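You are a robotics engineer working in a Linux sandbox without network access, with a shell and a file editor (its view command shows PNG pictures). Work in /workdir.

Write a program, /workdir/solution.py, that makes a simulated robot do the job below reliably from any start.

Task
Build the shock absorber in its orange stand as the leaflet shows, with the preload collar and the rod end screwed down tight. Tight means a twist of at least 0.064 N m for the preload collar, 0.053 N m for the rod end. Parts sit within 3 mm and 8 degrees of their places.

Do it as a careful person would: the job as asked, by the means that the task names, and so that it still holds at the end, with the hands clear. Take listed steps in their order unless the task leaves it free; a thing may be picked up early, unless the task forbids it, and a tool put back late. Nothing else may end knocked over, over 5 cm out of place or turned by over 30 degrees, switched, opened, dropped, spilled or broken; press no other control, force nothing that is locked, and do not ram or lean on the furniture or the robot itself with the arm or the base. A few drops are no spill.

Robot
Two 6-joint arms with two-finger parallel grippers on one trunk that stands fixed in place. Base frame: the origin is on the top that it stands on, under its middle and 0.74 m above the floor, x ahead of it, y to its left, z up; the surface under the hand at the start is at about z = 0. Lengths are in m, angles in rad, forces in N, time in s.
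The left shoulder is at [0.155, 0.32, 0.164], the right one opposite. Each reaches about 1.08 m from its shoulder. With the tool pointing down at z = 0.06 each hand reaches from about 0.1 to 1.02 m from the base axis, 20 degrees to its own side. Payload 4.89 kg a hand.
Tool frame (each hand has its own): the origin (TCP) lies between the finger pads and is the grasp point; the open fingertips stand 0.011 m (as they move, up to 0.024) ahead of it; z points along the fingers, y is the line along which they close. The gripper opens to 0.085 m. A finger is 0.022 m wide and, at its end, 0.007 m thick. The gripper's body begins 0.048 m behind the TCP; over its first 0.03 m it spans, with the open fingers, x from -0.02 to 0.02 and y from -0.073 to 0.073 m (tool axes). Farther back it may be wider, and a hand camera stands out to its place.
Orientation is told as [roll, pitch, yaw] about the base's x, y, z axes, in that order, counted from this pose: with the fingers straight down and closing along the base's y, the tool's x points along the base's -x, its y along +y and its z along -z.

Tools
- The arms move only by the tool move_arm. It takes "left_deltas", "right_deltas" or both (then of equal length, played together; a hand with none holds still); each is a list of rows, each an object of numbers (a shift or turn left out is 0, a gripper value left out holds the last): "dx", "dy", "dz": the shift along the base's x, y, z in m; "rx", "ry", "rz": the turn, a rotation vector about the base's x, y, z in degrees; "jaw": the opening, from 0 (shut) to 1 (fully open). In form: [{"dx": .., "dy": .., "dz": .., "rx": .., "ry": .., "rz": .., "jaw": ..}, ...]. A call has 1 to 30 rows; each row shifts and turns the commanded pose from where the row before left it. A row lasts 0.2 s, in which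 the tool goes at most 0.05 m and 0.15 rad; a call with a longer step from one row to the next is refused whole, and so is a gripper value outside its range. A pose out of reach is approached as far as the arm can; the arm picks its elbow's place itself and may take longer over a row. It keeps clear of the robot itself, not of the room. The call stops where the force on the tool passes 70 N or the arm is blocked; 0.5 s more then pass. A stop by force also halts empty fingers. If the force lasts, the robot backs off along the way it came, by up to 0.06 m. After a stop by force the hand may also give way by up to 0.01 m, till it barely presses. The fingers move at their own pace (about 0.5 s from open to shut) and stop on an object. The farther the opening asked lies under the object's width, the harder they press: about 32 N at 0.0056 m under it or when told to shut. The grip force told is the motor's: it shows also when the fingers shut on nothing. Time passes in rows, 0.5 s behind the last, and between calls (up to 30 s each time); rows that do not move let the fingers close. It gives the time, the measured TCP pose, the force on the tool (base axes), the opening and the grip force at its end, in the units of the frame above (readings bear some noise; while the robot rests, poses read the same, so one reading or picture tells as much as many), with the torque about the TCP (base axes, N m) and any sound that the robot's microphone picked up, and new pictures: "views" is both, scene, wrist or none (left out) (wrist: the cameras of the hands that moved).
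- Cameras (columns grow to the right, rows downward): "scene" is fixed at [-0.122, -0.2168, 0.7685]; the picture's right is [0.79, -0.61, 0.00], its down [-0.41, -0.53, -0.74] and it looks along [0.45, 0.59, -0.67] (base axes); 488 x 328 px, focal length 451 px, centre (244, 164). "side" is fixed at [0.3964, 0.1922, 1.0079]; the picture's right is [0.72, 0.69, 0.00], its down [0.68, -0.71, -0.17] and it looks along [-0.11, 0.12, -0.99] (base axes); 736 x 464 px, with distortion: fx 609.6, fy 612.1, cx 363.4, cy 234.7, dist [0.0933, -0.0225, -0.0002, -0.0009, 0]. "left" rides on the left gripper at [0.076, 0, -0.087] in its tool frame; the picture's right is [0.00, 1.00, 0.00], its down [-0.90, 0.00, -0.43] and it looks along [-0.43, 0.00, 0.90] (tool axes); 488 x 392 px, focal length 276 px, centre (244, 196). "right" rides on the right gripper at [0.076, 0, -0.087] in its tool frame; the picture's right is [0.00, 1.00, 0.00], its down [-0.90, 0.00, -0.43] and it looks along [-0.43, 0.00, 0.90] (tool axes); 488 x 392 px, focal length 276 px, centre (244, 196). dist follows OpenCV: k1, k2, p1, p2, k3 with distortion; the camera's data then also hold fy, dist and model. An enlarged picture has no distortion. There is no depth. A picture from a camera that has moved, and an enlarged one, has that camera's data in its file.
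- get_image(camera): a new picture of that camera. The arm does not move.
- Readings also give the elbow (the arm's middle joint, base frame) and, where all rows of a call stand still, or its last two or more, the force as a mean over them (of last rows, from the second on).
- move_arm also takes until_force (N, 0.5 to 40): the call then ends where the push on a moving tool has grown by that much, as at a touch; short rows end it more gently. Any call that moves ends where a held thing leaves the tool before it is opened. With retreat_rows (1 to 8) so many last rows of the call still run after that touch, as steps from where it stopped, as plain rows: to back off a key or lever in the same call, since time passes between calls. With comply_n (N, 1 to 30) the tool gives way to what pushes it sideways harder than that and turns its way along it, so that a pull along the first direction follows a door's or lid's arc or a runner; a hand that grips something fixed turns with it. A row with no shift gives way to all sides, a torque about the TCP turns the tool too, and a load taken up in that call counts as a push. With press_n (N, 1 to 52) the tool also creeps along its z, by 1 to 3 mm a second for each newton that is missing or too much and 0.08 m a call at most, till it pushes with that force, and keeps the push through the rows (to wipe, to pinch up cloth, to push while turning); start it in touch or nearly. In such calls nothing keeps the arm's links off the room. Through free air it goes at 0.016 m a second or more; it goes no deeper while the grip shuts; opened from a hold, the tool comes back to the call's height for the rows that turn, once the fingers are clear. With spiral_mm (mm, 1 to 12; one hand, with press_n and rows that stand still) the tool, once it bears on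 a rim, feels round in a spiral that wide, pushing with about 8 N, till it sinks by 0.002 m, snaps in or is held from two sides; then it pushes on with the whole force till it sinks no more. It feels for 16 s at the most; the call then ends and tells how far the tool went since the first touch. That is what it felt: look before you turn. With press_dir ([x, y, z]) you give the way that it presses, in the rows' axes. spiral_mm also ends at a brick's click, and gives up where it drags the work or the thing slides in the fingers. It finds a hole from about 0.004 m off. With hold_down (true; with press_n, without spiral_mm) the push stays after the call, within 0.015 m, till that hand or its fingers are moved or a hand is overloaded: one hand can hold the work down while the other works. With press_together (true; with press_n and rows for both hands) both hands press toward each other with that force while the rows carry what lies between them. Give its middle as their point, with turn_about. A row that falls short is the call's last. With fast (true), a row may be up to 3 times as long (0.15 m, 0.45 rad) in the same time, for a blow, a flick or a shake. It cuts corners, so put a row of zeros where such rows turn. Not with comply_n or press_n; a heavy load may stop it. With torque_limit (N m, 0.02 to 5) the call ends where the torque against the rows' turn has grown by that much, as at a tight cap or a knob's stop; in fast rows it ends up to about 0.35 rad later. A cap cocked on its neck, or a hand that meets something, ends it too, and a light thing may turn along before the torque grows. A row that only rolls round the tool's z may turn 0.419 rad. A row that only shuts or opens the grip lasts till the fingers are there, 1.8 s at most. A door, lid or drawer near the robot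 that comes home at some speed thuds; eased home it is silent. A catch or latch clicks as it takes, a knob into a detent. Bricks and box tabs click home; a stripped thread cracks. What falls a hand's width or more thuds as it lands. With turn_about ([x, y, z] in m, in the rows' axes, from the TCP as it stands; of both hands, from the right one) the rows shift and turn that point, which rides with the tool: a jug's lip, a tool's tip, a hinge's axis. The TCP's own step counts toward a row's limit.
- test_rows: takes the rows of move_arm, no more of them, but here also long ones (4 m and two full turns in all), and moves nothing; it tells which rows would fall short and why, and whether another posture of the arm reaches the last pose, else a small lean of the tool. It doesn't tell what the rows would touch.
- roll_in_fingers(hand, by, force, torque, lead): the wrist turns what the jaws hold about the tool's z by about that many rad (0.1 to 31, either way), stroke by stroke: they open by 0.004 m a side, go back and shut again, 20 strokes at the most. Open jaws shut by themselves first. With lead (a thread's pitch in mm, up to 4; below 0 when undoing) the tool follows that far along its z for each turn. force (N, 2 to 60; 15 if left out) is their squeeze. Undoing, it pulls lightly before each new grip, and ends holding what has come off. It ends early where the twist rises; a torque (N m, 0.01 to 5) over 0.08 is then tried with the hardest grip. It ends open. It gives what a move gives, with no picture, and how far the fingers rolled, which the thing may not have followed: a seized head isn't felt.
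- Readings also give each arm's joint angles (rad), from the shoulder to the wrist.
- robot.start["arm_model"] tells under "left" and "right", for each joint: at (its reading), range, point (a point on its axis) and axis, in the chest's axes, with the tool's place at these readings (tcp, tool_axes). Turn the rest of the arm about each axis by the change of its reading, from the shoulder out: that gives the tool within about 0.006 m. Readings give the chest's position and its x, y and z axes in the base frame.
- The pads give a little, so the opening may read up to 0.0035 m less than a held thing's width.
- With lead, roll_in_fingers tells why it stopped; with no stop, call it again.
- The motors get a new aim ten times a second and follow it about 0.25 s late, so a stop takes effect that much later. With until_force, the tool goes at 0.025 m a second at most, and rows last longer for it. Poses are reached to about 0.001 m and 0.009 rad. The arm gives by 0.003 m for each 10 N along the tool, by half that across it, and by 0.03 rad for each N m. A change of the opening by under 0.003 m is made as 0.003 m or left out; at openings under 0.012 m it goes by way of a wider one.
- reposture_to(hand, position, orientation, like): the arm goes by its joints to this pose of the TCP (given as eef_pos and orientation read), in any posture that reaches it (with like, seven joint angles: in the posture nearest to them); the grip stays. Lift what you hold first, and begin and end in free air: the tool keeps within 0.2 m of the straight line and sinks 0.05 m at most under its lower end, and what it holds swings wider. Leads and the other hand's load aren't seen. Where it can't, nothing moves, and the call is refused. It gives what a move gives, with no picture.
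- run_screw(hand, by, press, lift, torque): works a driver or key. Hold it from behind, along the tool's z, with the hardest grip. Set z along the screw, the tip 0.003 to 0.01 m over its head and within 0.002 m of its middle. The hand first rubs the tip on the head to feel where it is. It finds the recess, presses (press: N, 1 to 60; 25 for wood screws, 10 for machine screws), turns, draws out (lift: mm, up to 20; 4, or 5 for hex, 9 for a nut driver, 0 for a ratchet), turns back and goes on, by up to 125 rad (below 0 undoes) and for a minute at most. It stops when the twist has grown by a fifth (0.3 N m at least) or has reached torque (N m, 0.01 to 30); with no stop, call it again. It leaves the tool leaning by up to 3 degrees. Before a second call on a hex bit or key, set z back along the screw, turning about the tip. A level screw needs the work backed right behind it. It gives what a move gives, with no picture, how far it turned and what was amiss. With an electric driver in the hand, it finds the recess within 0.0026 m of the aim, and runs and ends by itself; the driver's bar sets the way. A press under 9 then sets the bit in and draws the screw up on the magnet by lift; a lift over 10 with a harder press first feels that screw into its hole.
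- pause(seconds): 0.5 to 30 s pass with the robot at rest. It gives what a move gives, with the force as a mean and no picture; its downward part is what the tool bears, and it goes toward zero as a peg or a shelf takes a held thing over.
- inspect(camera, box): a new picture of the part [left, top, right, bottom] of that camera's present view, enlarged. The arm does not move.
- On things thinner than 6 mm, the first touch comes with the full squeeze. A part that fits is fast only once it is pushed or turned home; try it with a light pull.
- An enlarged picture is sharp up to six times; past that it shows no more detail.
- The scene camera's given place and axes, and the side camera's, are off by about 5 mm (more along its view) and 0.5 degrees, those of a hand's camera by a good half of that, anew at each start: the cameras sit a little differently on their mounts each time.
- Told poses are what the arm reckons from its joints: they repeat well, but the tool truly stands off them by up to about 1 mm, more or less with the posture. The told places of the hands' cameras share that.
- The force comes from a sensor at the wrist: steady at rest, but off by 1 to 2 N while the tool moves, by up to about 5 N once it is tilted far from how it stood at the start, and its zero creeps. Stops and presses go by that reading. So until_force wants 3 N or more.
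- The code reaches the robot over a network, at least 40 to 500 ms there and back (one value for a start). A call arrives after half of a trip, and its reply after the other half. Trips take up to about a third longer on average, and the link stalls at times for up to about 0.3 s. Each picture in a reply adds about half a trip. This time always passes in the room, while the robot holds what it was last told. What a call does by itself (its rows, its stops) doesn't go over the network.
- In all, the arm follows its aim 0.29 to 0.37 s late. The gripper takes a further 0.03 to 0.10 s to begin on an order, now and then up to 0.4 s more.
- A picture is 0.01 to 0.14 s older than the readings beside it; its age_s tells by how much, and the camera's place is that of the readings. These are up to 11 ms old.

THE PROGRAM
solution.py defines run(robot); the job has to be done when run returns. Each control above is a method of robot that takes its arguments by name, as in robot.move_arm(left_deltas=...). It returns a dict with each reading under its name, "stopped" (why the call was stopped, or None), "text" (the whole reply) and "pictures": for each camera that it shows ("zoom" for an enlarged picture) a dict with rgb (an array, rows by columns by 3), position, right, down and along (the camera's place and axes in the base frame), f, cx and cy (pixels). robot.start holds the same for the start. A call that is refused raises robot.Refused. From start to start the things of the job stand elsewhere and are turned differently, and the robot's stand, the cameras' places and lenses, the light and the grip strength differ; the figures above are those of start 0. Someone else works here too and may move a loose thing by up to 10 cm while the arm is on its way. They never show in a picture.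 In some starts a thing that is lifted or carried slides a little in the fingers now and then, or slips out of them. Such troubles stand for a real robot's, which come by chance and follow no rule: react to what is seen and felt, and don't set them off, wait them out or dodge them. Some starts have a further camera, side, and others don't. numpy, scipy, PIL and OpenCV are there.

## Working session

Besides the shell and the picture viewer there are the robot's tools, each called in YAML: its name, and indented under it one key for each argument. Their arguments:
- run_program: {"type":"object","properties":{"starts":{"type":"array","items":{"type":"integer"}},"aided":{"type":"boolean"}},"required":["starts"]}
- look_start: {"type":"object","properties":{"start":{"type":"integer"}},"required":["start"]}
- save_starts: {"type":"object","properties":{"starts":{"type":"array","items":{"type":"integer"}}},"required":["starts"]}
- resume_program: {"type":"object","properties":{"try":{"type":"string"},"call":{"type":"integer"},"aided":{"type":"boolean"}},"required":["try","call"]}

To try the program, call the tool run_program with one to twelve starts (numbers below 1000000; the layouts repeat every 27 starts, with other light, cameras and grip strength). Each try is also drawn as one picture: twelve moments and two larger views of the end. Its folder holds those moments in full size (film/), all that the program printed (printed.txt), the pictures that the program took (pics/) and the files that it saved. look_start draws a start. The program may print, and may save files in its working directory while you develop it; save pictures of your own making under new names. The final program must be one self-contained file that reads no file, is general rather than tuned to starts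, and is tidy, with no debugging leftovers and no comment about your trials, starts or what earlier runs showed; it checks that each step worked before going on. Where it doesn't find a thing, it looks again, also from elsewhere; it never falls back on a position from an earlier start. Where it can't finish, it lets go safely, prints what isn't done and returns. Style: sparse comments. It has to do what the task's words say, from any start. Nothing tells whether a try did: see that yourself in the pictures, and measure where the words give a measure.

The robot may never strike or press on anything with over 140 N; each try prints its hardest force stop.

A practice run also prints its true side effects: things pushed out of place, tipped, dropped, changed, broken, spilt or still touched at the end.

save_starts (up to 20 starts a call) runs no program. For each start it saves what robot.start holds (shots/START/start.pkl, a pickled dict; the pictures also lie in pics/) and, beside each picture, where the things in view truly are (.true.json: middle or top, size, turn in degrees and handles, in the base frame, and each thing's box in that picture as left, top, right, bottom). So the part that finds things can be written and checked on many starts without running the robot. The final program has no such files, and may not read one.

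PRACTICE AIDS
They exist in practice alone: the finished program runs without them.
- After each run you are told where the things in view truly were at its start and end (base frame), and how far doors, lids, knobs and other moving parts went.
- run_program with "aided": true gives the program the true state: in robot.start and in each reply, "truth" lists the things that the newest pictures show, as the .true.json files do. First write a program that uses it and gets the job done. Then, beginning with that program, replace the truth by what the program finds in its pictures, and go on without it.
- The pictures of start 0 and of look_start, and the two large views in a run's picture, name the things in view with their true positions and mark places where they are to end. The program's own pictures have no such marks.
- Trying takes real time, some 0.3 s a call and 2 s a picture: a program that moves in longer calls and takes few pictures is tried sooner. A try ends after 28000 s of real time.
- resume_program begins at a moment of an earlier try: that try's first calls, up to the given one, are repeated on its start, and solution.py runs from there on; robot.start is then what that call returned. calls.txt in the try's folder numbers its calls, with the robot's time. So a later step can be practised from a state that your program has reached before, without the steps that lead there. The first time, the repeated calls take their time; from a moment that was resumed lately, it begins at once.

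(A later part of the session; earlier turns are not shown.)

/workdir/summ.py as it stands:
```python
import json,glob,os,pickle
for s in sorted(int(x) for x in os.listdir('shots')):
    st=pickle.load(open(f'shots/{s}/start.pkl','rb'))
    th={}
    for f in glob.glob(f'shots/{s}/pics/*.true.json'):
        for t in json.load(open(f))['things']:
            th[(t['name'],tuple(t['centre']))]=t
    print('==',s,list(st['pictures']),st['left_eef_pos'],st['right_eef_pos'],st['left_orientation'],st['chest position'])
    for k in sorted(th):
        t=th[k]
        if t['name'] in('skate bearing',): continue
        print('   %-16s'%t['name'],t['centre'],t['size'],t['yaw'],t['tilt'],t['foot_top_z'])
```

```bash
cd /workdir; ls -R runs/003_start0; cat runs/003_start0/printed.txt | head -70; cat runs/003_start0/calls.txt
```

```text
runs/003_start0:
a0.png
a1.png
a2.png
a3.png
a4.png
a5.png
b0.png
b1.png
b2.png
b3.png
b4.png
calls.txt
film
film.png
pics
printed.txt
solution.py

runs/003_start0/film:
00_0s.png
01_0s.png
02_0s.png
03_6s.png
04_6s.png
05_6s.png
06_6s.png
07_6s.png
08_6s.png
09_6s.png
10_6s.png
11_6s.png

runs/003_start0/pics:
000_left.json
000_left.png
000_right.json
000_right.png
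000_scene.json
000_scene.png
000_side.json
000_side.png
001_zoom.json
001_zoom.png
002_zoom.json
002_zoom.png
003_zoom.json
003_zoom.png
004_zoom.json
004_zoom.png
005_zoom.json
005_zoom.png
006_zoom.json
006_zoom.png
007_left.json
007_left.png
008_zoom.json
008_zoom.png
009_left.json
009_left.png
011_zoom.json
011_zoom.png
012_zoom.json
012_zoom.png
a0 {'position': array([-0.122 , -0.2168,  0.7685]), 'right': array([ 0.7939, -0.608 ,  0.    ]), 'down': array([-0.409, -0.534, -0.74 ]), 'along': array([ 0.4499,  0.5875, -0.6726]), 'f': 757.9, 'cx': 145.6, 'cy': 259.0, 'age_s': 0.096, 'rgb': (328, 488, 3)}
1.68 times; it has an f, cx and cy of its own
a1 {'position': array([-0.122 , -0.2168,  0.7685]), 'right': array([ 0.7939, -0.608 ,  0.    ]), 'down': array([-0.409, -0.534, -0.74 ]), 'along': array([ 0.4499,  0.5875, -0.6726]), 'f': 1642.1, 'cx': 167.5, 'cy': 524.8, 'age_s': 0.099, 'rgb': (328, 488, 3)}
a2 {'position': array([-0.122 , -0.2168,  0.7685]), 'right': array([ 0.7939, -0.608 ,  0.    ]), 'down': array([-0.409, -0.534, -0.74 ]), 'along': array([ 0.4499,  0.5875, -0.6726]), 'f': 1642.1, 'cx': -87.6, 'cy': 451.9, 'age_s': 0.045, 'rgb': (328, 488, 3)}
a3 {'position': array([-0.122 , -0.2168,  0.7685]), 'right': array([ 0.7939, -0.608 ,  0.    ]), 'down': array([-0.409, -0.534, -0.74 ]), 'along': array([ 0.4499,  0.5875, -0.6726]), 'f': 1642.1, 'cx': 185.7, 'cy': 342.6, 'age_s': 0.047, 'rgb': (328, 488, 3)}
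a4 {'position': array([-0.122 , -0.2168,  0.7685]), 'right': array([ 0.7939, -0.608 ,  0.    ]), 'down': array([-0.409, -0.534, -0.74 ]), 'along': array([ 0.4499,  0.5875, -0.6726]), 'f': 1642.1, 'cx': -51.2, 'cy': 196.8, 'age_s': 0.06, 'rgb': (328, 488, 3)}
a5 {'position': array([-0.122 , -0.2168,  0.7685]), 'right': array([ 0.7939, -0.608 ,  0.    ]), 'down': array([-0.409, -0.534, -0.74 ]), 'along': array([ 0.4499,  0.5875, -0.6726]), 'f': 1847.4, 'cx': 280.9, 'cy': -24.6, 'age_s': 0.053, 'rgb': (328, 488, 3)}
t: 3.8
left_eef_pos: [0.2925, 0.4484, 0.3646]
left_orientation: [0.002, -0.002, 0.0]
left_contact_force: [-0.3, -0.7, -0.4]
left_moment: [0.12, -0.04, -0.01]
left_grip_width: 0.0851
left_grasp_force: 0.1
left_joint angles: [-0.73, -0.721, 0.0, 1.972, 1.255, 1.571, -0.73]
left_elbow: [-0.1439, 0.2278, 0.4832]
right_eef_pos: [0.3829, 0.0641, 0.3295]
right_orientation: [0.0, 0.0, 0.0]
right_contact_force: [0.0, 0.4, 0.0]
right_moment: [-0.06, 0.01, 0.0]
right_grip_width: 0.0851
right_grasp_force: 0.1
right_joint angles: [0.75, 0.176, 0.0, 1.422, 1.599, 1.571, 0.75]
right_elbow: [0.11, -0.3638, 0.5819]
left joints allow a turn about the tool's z of: [2.269, -3.665]
chest position: [0.0001, -0.0, 0.1642]
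chest axes: [[1.0, 0.0, 0.0], [0.0, 1.0, 0.0], [0.0, 0.0, 1.0]]
b0 {'position': array([0.2158, 0.4478, 0.4505]), 'right': array([-3.e-04,  1.e+00,  1.e-04]), 'down': array([9.030e-01, 2.000e-04, 4.296e-01]), 'along': array([ 4.296e-01,  3.000e-04, -9.030e-01]), 'f': 276.0, 'cx': 244.0, 'cy': 196.0, 'age_s': 0.046, 'rgb': (392, 488, 3)}
b1 {'position': array([0.2161, 0.4481, 0.4507]), 'right': array([-2.0e-04,  1.0e+00, -1.5e-03]), 'down': array([9.037e-01, 8.000e-04, 4.283e-01]), 'along': array([ 0.4283, -0.0013, -0.9037]), 'f': 364.1, 'cx': 242.7, 'cy': 133.5, 'age_s': 0.035, 'rgb': (392, 488, 3)}
t: 5.7
left_eef_pos: [0.2922, 0.448, 0.365]
left_orientation: [0.0, -0.288, -0.002]
left_contact_force: [-1.2, -0.7, 1.3]
left_moment: [0.11, -0.12, 0.02]
left_grip_width: 0.0851
left_grasp_force: 0.0
left_joint angles: [-1.11, -0.969, 0.0, 2.065, 1.229, 1.314, -1.094]
left_elbow: [-0.0889, 0.1031, 0.405]
left hand out of reach, approached as far as the arm can: row 3 (row 3: the arm would meet the robot's body; short by 0.0 m and 0.07 rad)
right_eef_pos: [0.3829, 0.0641, 0.3296]
right_orientation: [0.0, 0.0, 0.0]
right_contact_force: [0.5, 0.1, -0.1]
right_moment: [-0.01, 0.08, 0.0]
right_grip_width: 0.0851
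right_grasp_force: 0.0
right_joint angles: [0.75, 0.176, 0.0, 1.422, 1.599, 1.571, 0.75]
right_elbow: [0.11, -0.3638, 0.5819]
left joints allow a turn about the tool's z of: [1.92, -4.014]
chest position: [0.0001, -0.0, 0.1642]
chest axes: [[1.0, 0.0, 0.0], [0.0, 1.0, 0.0], [0.0, 0.0, 1.0]]
b2 {'position': array([0.1941, 0.4477, 0.4256]), 'right': array([ 0.001 ,  1.    , -0.0014]), 'down': array([7.449e-01, 2.000e-04, 6.671e-01]), 'along': array([ 0.6671, -0.0016, -0.7449]), 'f': 276.0, 'cx': 244.0, 'cy': 196.0, 'age_s': 0.035, 'rgb': (392, 488, 3)}
b3 {'position': array([0.1941, 0.4478, 0.4257]), 'right': array([ 8.0e-04,  1.0e+00, -1.8e-03]), 'down': array([7.451e-01, 6.000e-04, 6.670e-01]), 'along': array([ 0.6669, -0.0017, -0.7451]), 'f': 450.9, 'cx': 389.4, 'cy': 222.1, 'age_s': 0.024, 'rgb': (392, 488, 3)}
b4 {'position': array([0.1941, 0.4478, 0.4257]), 'right': array([ 8.0e-04,  1.0e+00, -1.8e-03]), 'down': array([7.453e-01, 6.000e-04, 6.668e-01]), 'along': array([ 0.6668, -0.0017, -0.7453]), 'f': 450.9, 'cx': 95.4, 'cy': 222.1, 'age_s': 0.023, 'rgb': (392, 488, 3)}
dict_keys(['stopped', 'text', '1.63 times; it has an f, cx and cy of its own', 'pictures'])
1 0.1 s inspect
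2 0.4 s inspect
3 0.7 s inspect
4 0.9 s inspect
5 1.2 s inspect
6 1.5 s inspect
7 3.8 s move_arm
8 4.1 s inspect
9 5.7 s move_arm
10 6.0 s inspect
11 6.3 s inspect
```

```bash
cd /workdir; cat > mont.py <<'E'
import sys
from PIL import Image
# usage: mont.py out cols scale files...   (suffix @180 rotates)
out,cols,sc=sys.argv[1],int(sys.argv[2]),float(sys.argv[3])
ims=[]
for f in sys.argv[4:]:
    rot=0
    if '@' in f: f,rot=f.split('@'); rot=int(rot)
    im=Image.open(f).convert('RGB').rotate(rot,expand=True)
    ims.append(im.resize((int(im.width*sc),int(im.height*sc)),Image.LANCZOS))
w=max(i.width for i in ims);h=max(i.height for i in ims)
M=Image.new('RGB',(w*cols,h*((len(ims)+cols-1)//cols)))
for k,i in enumerate(ims): M.paste(i,((k%cols)*w,(k//cols)*h))
M.save(out)
E
R=runs/003_start0; python3 mont.py m.png 2 1.6 $R/a1.png $R/a2.png $R/a3.png $R/a4.png;  python3 mont.py m2.png 2 1.6 $R/b4.png@180 $R/b3.png@180 $R/b1.png@180 $R/a5.png
```

```text
(no output)
```

View /workdir/m.png

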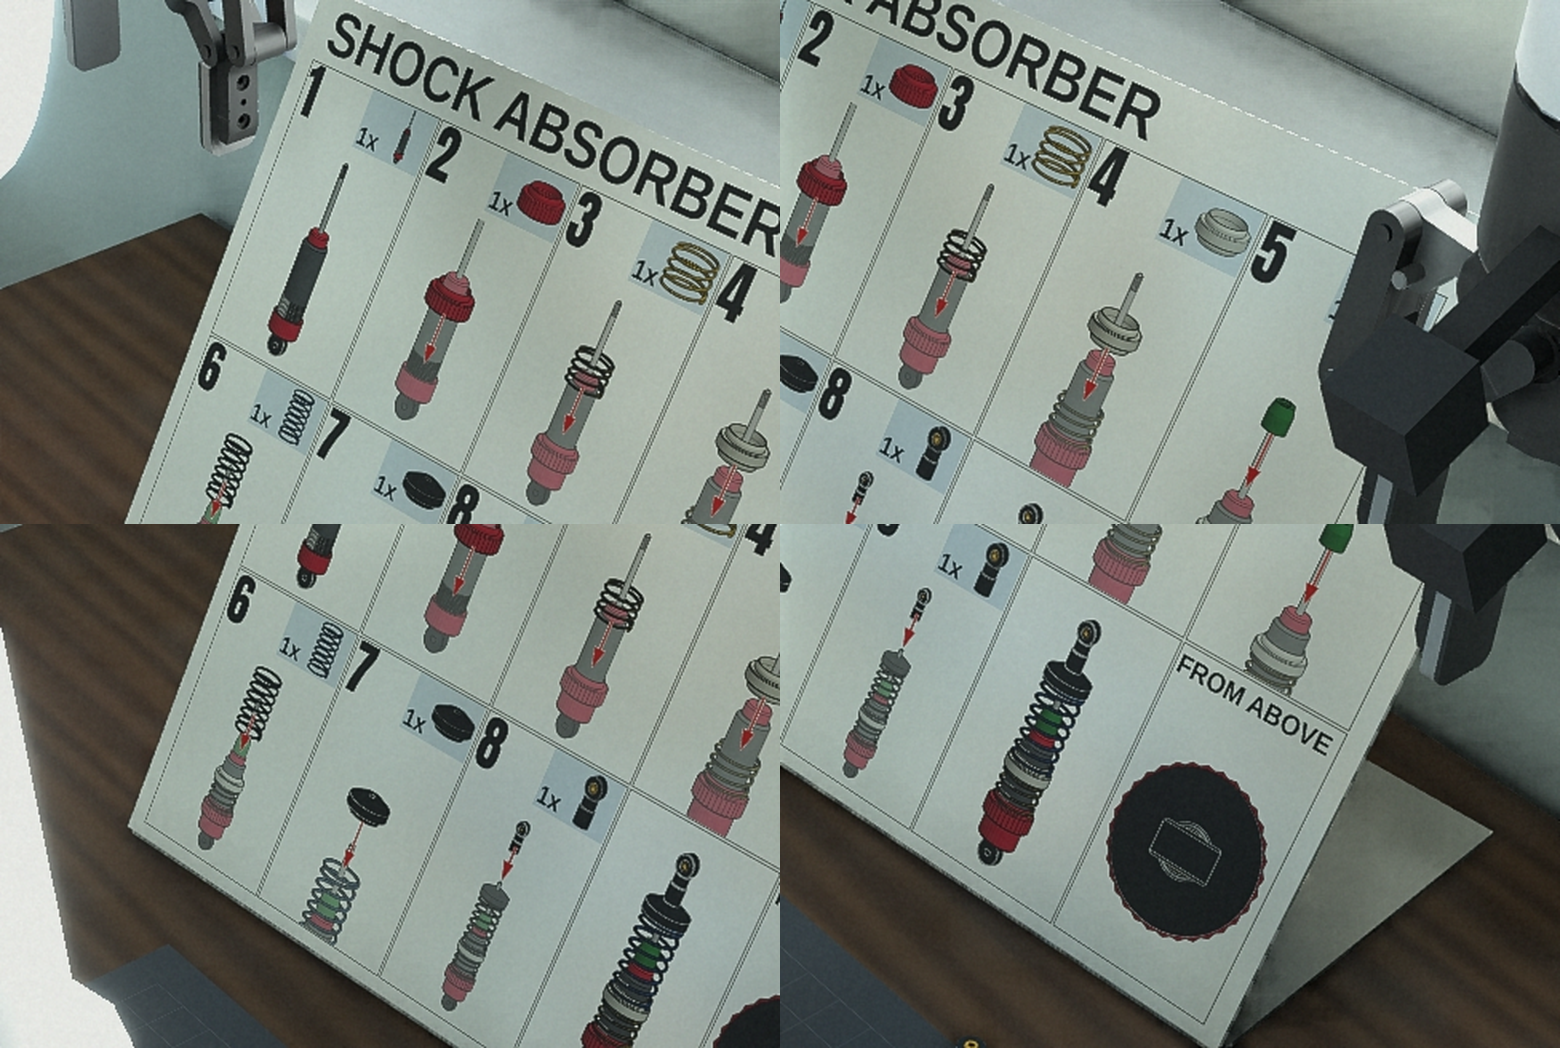

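View /workdir/m2.png

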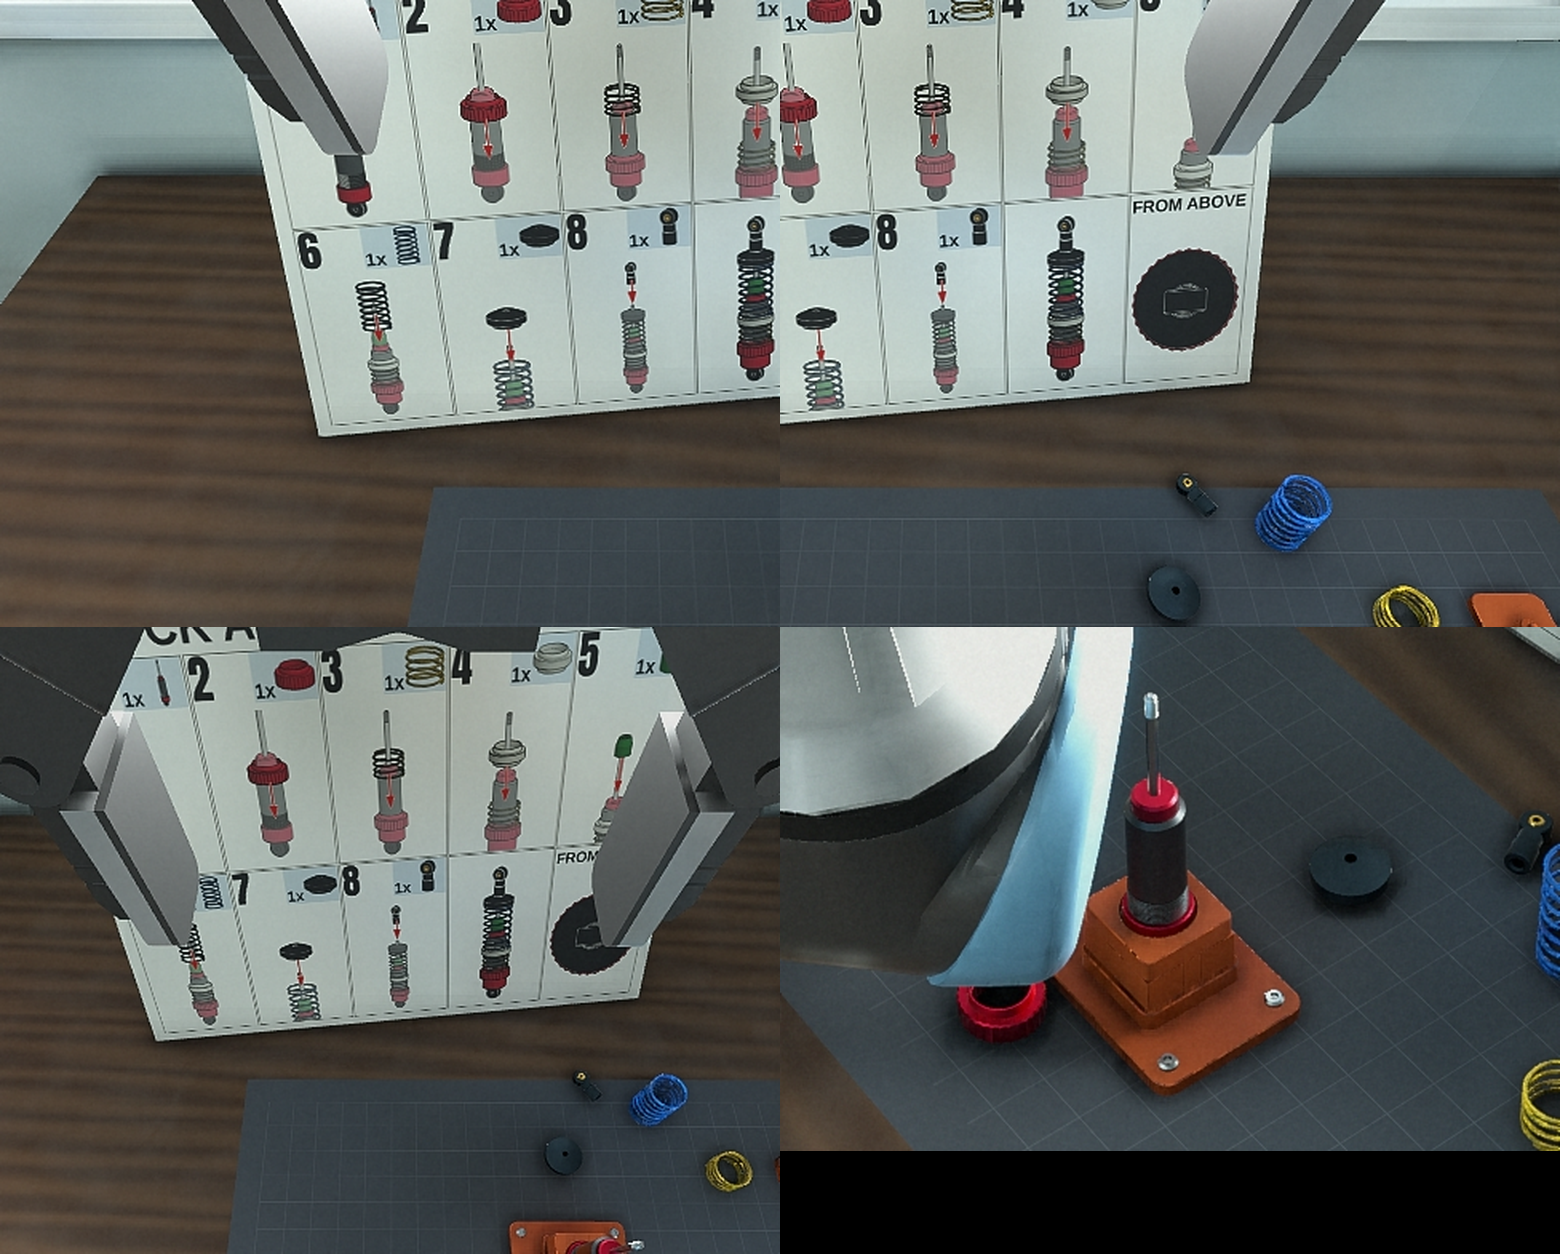

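View /workdir/runs/003_start0/film.png

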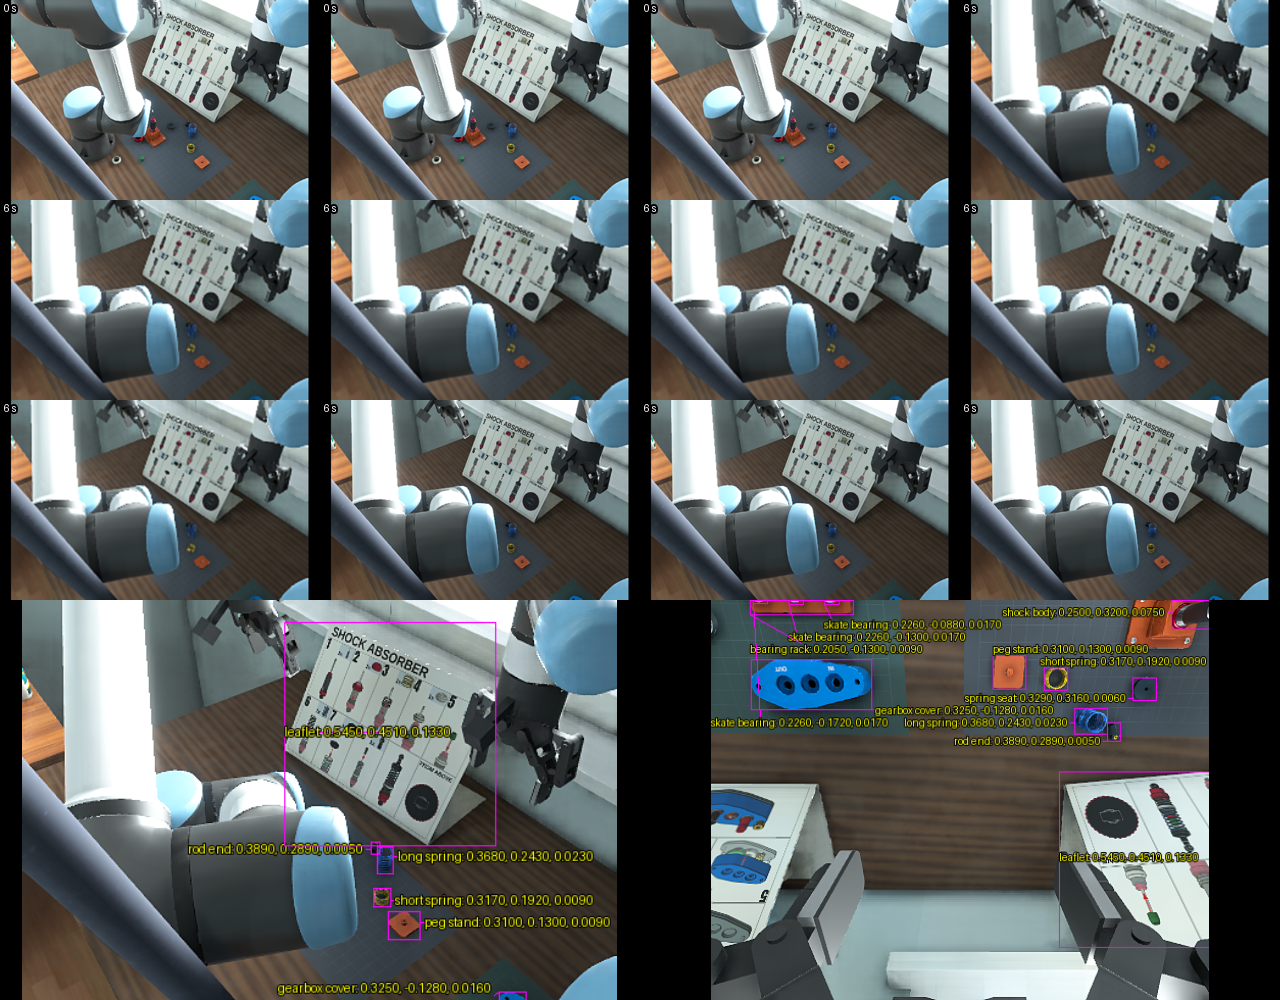

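```bash
cd /workdir; python3 mont.py m.png 4 0.8 $(for i in 1 2 3 4 5 6 7 8 9 10 11 12 13 14 15 16; do echo shots/$i/pics/000_scene.png; done);  python3 mont.py m2.png 3 0.7 $(for i in 1 2 3 4 5 6 7 8 9 10 13 14; do echo shots/$i/pics/000_side.png; done)
```

```text
(no output)
```

View /workdir/m.png

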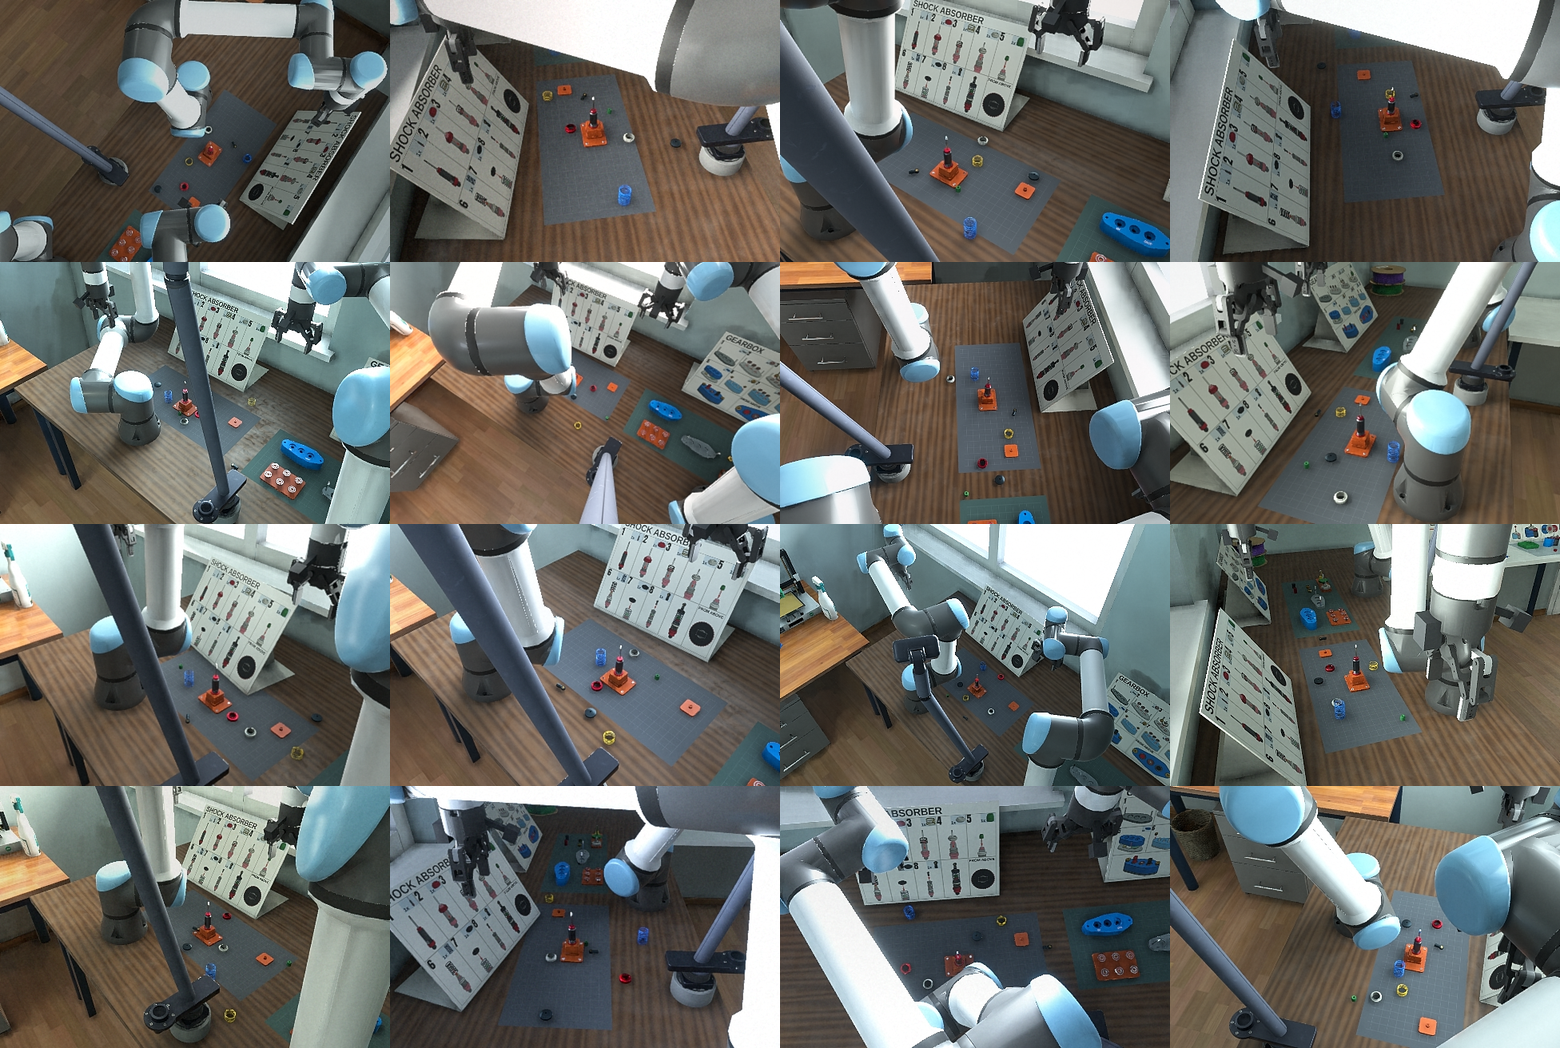

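View /workdir/m2.png

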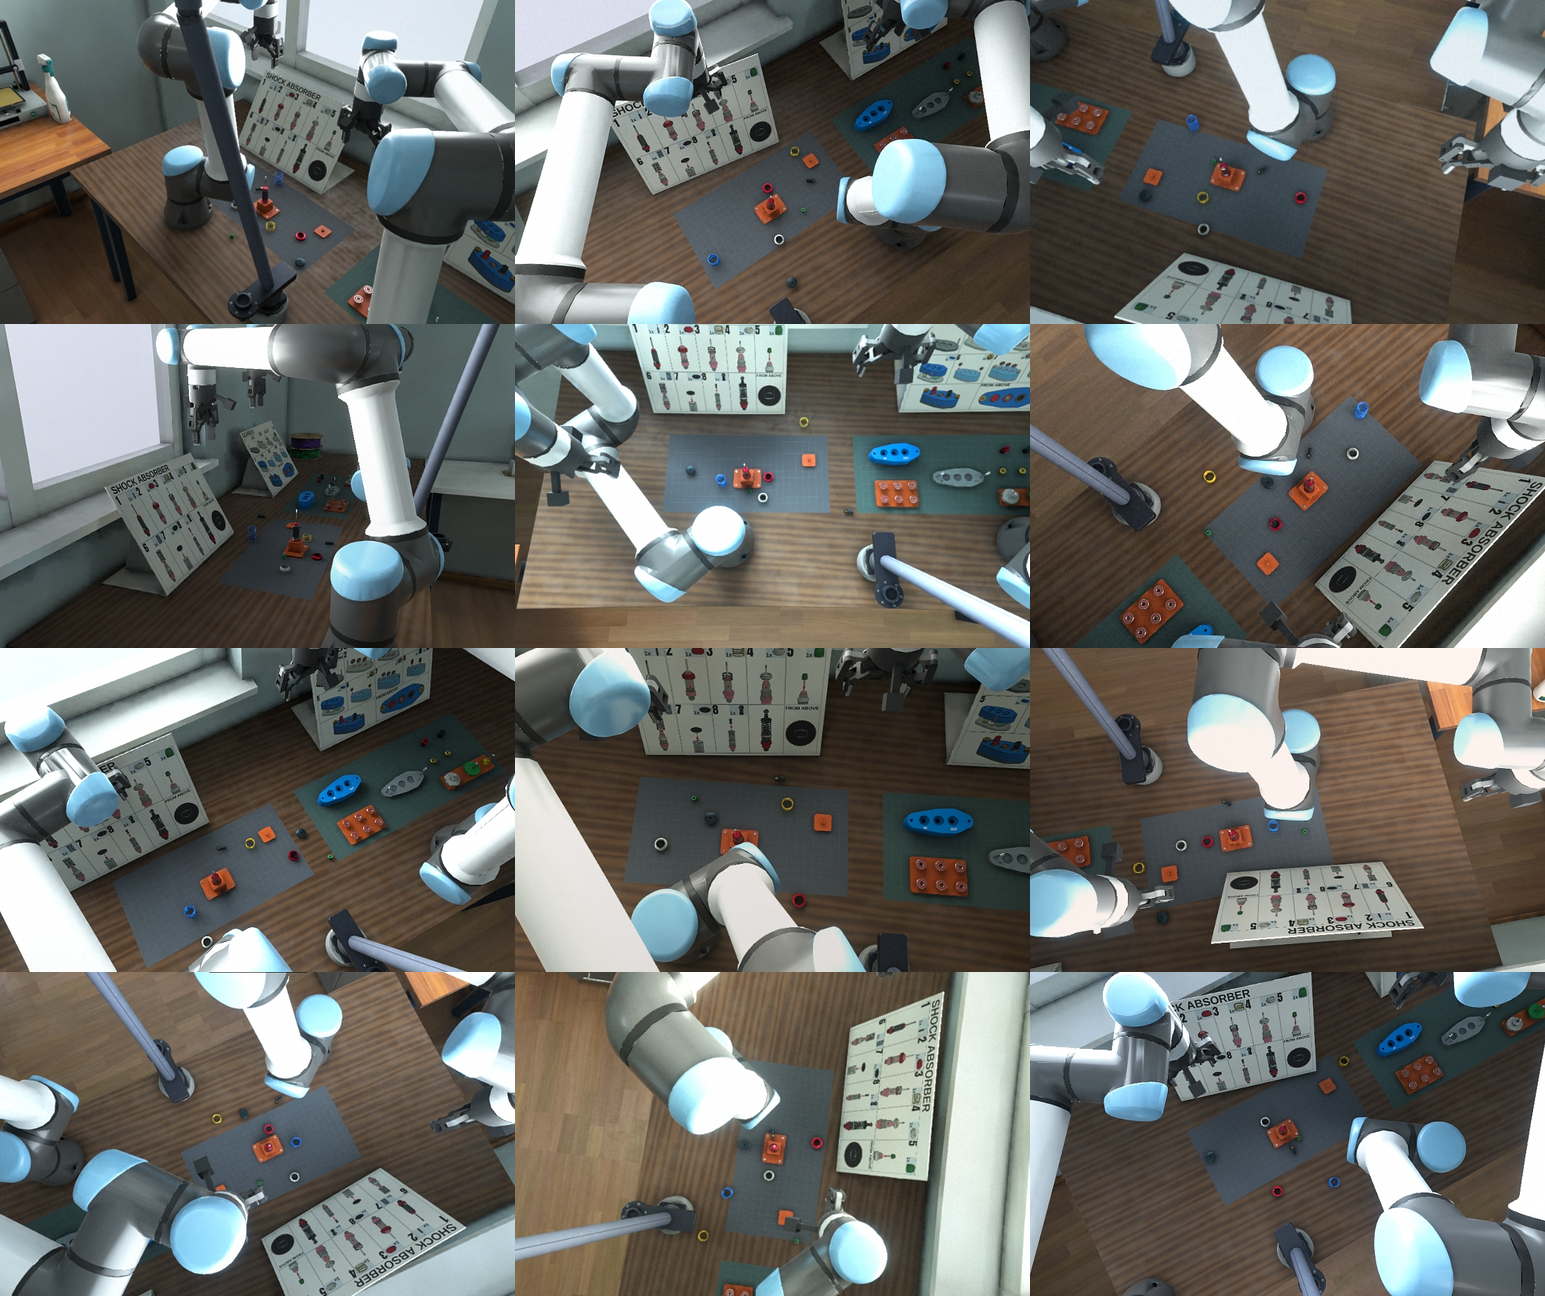

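```bash
cd /workdir; python3 summ.py > summ.txt; grep -A13 -E "^== (0|27|54|28|55) " summ.txt | grep -vE "bearing|gearbox"; python3 -c "import matplotlib; print(matplotlib.__version__)"; python3 -c "import torch" ; python3 -c "import sklearn"; python3 -c "import numba"; which gcc g++; pip list 2>/dev/null
```

```text
== 0 ['scene', 'right', 'left', 'side'] [0.4322, 0.5884, 0.2948] [0.3829, 0.0641, 0.3296] [0.0, 0.0, 0.0] [0.0001, -0.0, 0.1642]
   bump stop        [0.159, 0.261, 0.007] [0.013, 0.013, 0.013] -45.0 0 [0.0, 0.013]
   leaflet          [0.545, 0.451, 0.133] [0.42, 0.193, 0.265] -84.0 0 [0.0, 0.265]
   long spring      [0.368, 0.243, 0.023] [0.027, 0.027, 0.046] 59.0 0 [0.0, 0.046]
   peg stand        [0.31, 0.13, 0.009] [0.04, 0.04, 0.017] -90.0 0 [0.0, 0.017]
   preload collar   [0.2, 0.343, 0.006] [0.03, 0.03, 0.012] -35.0 0 [0.0, 0.013]
   rod end          [0.389, 0.289, 0.005] [0.012, 0.01, 0.027] 120.0 95 [-0.002, 0.011]
   shock body       [0.25, 0.32, 0.075] [0.024, 0.024, 0.121] -90.0 0 [0.014, 0.135]
   short spring     [0.317, 0.192, 0.009] [0.027, 0.027, 0.018] -175.0 0 [0.0, 0.018]
   spring coupler   [0.089, 0.308, 0.007] [0.028, 0.028, 0.013] 67.0 0 [0.0, 0.013]
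   spring seat      [0.329, 0.316, 0.006] [0.028, 0.028, 0.012] -58.0 0 [0.0, 0.012]
== 1 ['scene', 'right', 'left', 'side'] [0.4668, 0.5078, 0.365] [0.3848, 0.0532, 0.2961] [0.0, 0.0, 0.0] [-0.0, 0.0, 0.1641]
--
== 27 ['scene', 'right', 'left', 'side'] [0.3594, 0.5548, 0.2933] [0.3834, 0.0615, 0.3619] [0.0, 0.0, 0.0] [-0.0001, -0.0, 0.164]
   bump stop        [0.159, 0.261, 0.007] [0.013, 0.013, 0.013] -45.0 0 [0.0, 0.013]
   leaflet          [0.545, 0.451, 0.133] [0.42, 0.193, 0.265] -84.0 0 [0.0, 0.265]
   long spring      [0.368, 0.243, 0.023] [0.027, 0.027, 0.046] 59.0 0 [0.0, 0.046]
   peg stand        [0.31, 0.13, 0.009] [0.04, 0.04, 0.017] -90.0 0 [0.0, 0.017]
   preload collar   [0.2, 0.343, 0.006] [0.03, 0.03, 0.012] -35.0 0 [0.0, 0.013]
   rod end          [0.389, 0.289, 0.005] [0.012, 0.01, 0.027] 120.0 95 [-0.002, 0.011]
   shock body       [0.25, 0.32, 0.075] [0.024, 0.024, 0.121] -90.0 0 [0.014, 0.135]
   short spring     [0.317, 0.192, 0.009] [0.027, 0.027, 0.018] -175.0 0 [0.0, 0.018]
   spring coupler   [0.089, 0.308, 0.007] [0.028, 0.028, 0.013] 67.0 0 [0.0, 0.013]
   spring seat      [0.329, 0.316, 0.006] [0.028, 0.028, 0.012] -58.0 0 [0.0, 0.012]
== 28 ['scene', 'right', 'left', 'side'] [0.5325, 0.5776, 0.3158] [0.3886, 0.0048, 0.3781] [0.0, 0.0, 0.0] [0.0001, -0.0, 0.1639]
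   bump stop        [0.094, 0.249, 0.007] [0.013, 0.013, 0.013] -74.0 0 [0.0, 0.013]
   leaflet          [0.53, 0.405, 0.133] [0.42, 0.193, 0.265] -89.0 0 [0.0, 0.265]
   long spring      [0.376, 0.332, 0.023] [0.027, 0.027, 0.046] 156.0 0 [0.0, 0.046]
   peg stand        [0.31, 0.08, 0.009] [0.04, 0.04, 0.017] -90.0 0 [0.0, 0.017]
   preload collar   [0.245, 0.111, 0.006] [0.03, 0.03, 0.012] 142.0 0 [0.0, 0.013]
   rod end          [0.306, 0.353, 0.005] [0.012, 0.01, 0.027] 64.0 95 [-0.002, 0.011]
   shock body       [0.25, 0.27, 0.075] [0.024, 0.024, 0.121] -90.0 0 [0.014, 0.135]
   short spring     [0.204, 0.198, 0.009] [0.027, 0.027, 0.018] -9.0 0 [0.0, 0.018]
   spring coupler   [0.191, 0.343, 0.007] [0.028, 0.028, 0.013] 35.0 0 [0.0, 0.013]
   spring seat      [0.172, 0.046, 0.006] [0.028, 0.028, 0.012] -1.0 0 [0.0, 0.012]
== 29 ['scene', 'right', 'left', 'side'] [0.3817, -0.07, 0.3956] [0.46, -0.5424, 0.3685] [0.002, 0.0, 0.0] [-0.0, 0.0001, 0.1641]
--
== 54 ['scene', 'right', 'left', 'side'] [0.4009, 0.4677, 0.3816] [0.3856, 0.048, 0.3287] [0.0, 0.0, 0.0] [-0.0001, 0.0001, 0.1641]
   bump stop        [0.159, 0.261, 0.007] [0.013, 0.013, 0.013] -45.0 0 [0.0, 0.013]
   leaflet          [0.545, 0.451, 0.133] [0.42, 0.193, 0.265] -84.0 0 [0.0, 0.265]
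   long spring      [0.368, 0.243, 0.023] [0.027, 0.027, 0.046] 59.0 0 [0.0, 0.046]
   peg stand        [0.31, 0.13, 0.009] [0.04, 0.04, 0.017] -90.0 0 [0.0, 0.017]
   preload collar   [0.2, 0.343, 0.006] [0.03, 0.03, 0.012] -35.0 0 [0.0, 0.013]
   rod end          [0.389, 0.289, 0.005] [0.012, 0.01, 0.027] 120.0 95 [-0.002, 0.011]
   shock body       [0.25, 0.32, 0.075] [0.024, 0.024, 0.121] -90.0 0 [0.014, 0.135]
   short spring     [0.317, 0.192, 0.009] [0.027, 0.027, 0.018] -175.0 0 [0.0, 0.018]
   spring coupler   [0.089, 0.308, 0.007] [0.028, 0.028, 0.013] 67.0 0 [0.0, 0.013]
   spring seat      [0.329, 0.316, 0.006] [0.028, 0.028, 0.012] -58.0 0 [0.0, 0.012]
== 55 ['scene', 'right', 'left', 'side'] [0.4724, 0.5315, 0.2965] [0.387, 0.0353, 0.3478] [-0.002, 0.0, 0.0] [0.0001, -0.0001, 0.1639]
   bump stop        [0.094, 0.249, 0.007] [0.013, 0.013, 0.013] -74.0 0 [0.0, 0.013]
   leaflet          [0.53, 0.405, 0.133] [0.42, 0.193, 0.265] -89.0 0 [0.0, 0.265]
   long spring      [0.376, 0.332, 0.023] [0.027, 0.027, 0.046] 156.0 0 [0.0, 0.046]
   peg stand        [0.31, 0.08, 0.009] [0.04, 0.04, 0.017] -90.0 0 [0.0, 0.017]
   preload collar   [0.245, 0.111, 0.006] [0.03, 0.03, 0.012] 142.0 0 [0.0, 0.013]
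   rod end          [0.306, 0.353, 0.005] [0.012, 0.01, 0.027] 64.0 95 [-0.002, 0.011]
   shock body       [0.25, 0.27, 0.075] [0.024, 0.024, 0.121] -90.0 0 [0.014, 0.135]
   short spring     [0.204, 0.198, 0.009] [0.027, 0.027, 0.018] -9.0 0 [0.0, 0.018]
   spring coupler   [0.191, 0.343, 0.007] [0.028, 0.028, 0.013] 35.0 0 [0.0, 0.013]
   spring seat      [0.172, 0.046, 0.006] [0.028, 0.028, 0.012] -1.0 0 [0.0, 0.012]Traceback (most recent call last):
  File "<string>", line 1, in <module>
    import matplotlib; print(matplotlib.__version__)
    ^^^^^^^^^^^^^^^^^
ModuleNotFoundError: No module named 'matplotlib'
Traceback (most recent call last):
  File "<string>", line 1, in <module>
    import torch
ModuleNotFoundError: No module named 'torch'
Traceback (most recent call last):
  File "<string>", line 1, in <module>
    import sklearn
ModuleNotFoundError: No module named 'sklearn'
Traceback (most recent call last):
  File "<string>", line 1, in <module>
    import numba
ModuleNotFoundError: No module named 'numba'
which: no gcc in (/usr/local/sbin:/usr/local/bin:/usr/sbin:/usr/bin:/sbin:/bin)
which: no g++ in (/usr/local/sbin:/usr/local/bin:/usr/sbin:/usr/bin:/sbin:/bin)
```

```bash
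cd /workdir; cat > lay.py <<'E'
import json,glob,os,numpy as np,cv2
def layout(s):
    th={}
    for s2 in (s,s+27,s+54):
        for f in glob.glob(f'shots/{s2}/pics/*.true.json'):
            for t in json.load(open(f))['things']:
                n=t['name']
                if n=='leaflet' and abs(t['yaw']+90)<.1 and t['centre'][0] in(0.619,0.569) and t['centre'][1]<-0.3: n='leaflet2'
                th[n]=t
    return th
COL={'short spring':(0,220,220),'long spring':(255,80,0),'preload collar':(0,0,255),'spring coupler':(255,255,255),'bump stop':(0,200,0),'spring seat':(0,0,0),'rod end':(255,0,255)}
if __name__=='__main__':
    S=400; W,H=int(1.2*S),int(.72*S)
    M=np.full((H*7,W*4,3),120,np.uint8)
    for s in range(27):
        th=layout(s); im=np.full((H,W,3),120,np.uint8)
        P=lambda x,y:(int((0.65-y)*S),int((0.66-x)*S))
        def box(c,sx,sy,yaw,col):
            a=np.radians(yaw);u=np.array([np.cos(a),np.sin(a)]);v=np.array([-u[1],u[0]])
            cv2.polylines(im,[np.array([P(*(np.array(c[:2])+i*sx/2*u+j*sy/2*v)) for i,j in((1,1),(1,-1),(-1,-1),(-1,1))])],True,col,1)
        for y in(.42,-.42): cv2.circle(im,P(.06,y),int(.075*S),(200,200,200),1)
        cv2.circle(im,P(0,0),int(.05*S),(50,50,50),1)
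        for n,t in th.items():
            if n in COL: cv2.circle(im,P(*t['centre'][:2]),int(t['size'][0]/2*S)+1,COL[n],-1)
            elif n=='shock body': box(t['centre'],.062,.076,0,(0,128,255))
            else: box(t['centre'],t['size'][0],t['size'][1],t['yaw'],(0,128,255) if 'peg' in n else (220,220,220))
        if 'rod end' in th:
            t=th['rod end'];a=np.radians(t['yaw']);c=np.array(t['centre'][:2])
        cv2.putText(im,str(s),(5,20),0,.7,(255,255,255),2); cv2.rectangle(im,(0,0),(W,H),(0,0,0),1)
        M[(s//4)*H:(s//4+1)*H,(s%4)*W:(s%4+1)*W]=im
    cv2.imwrite('m.png',M)
E
python3 lay.py
```

```text
(no output)
```

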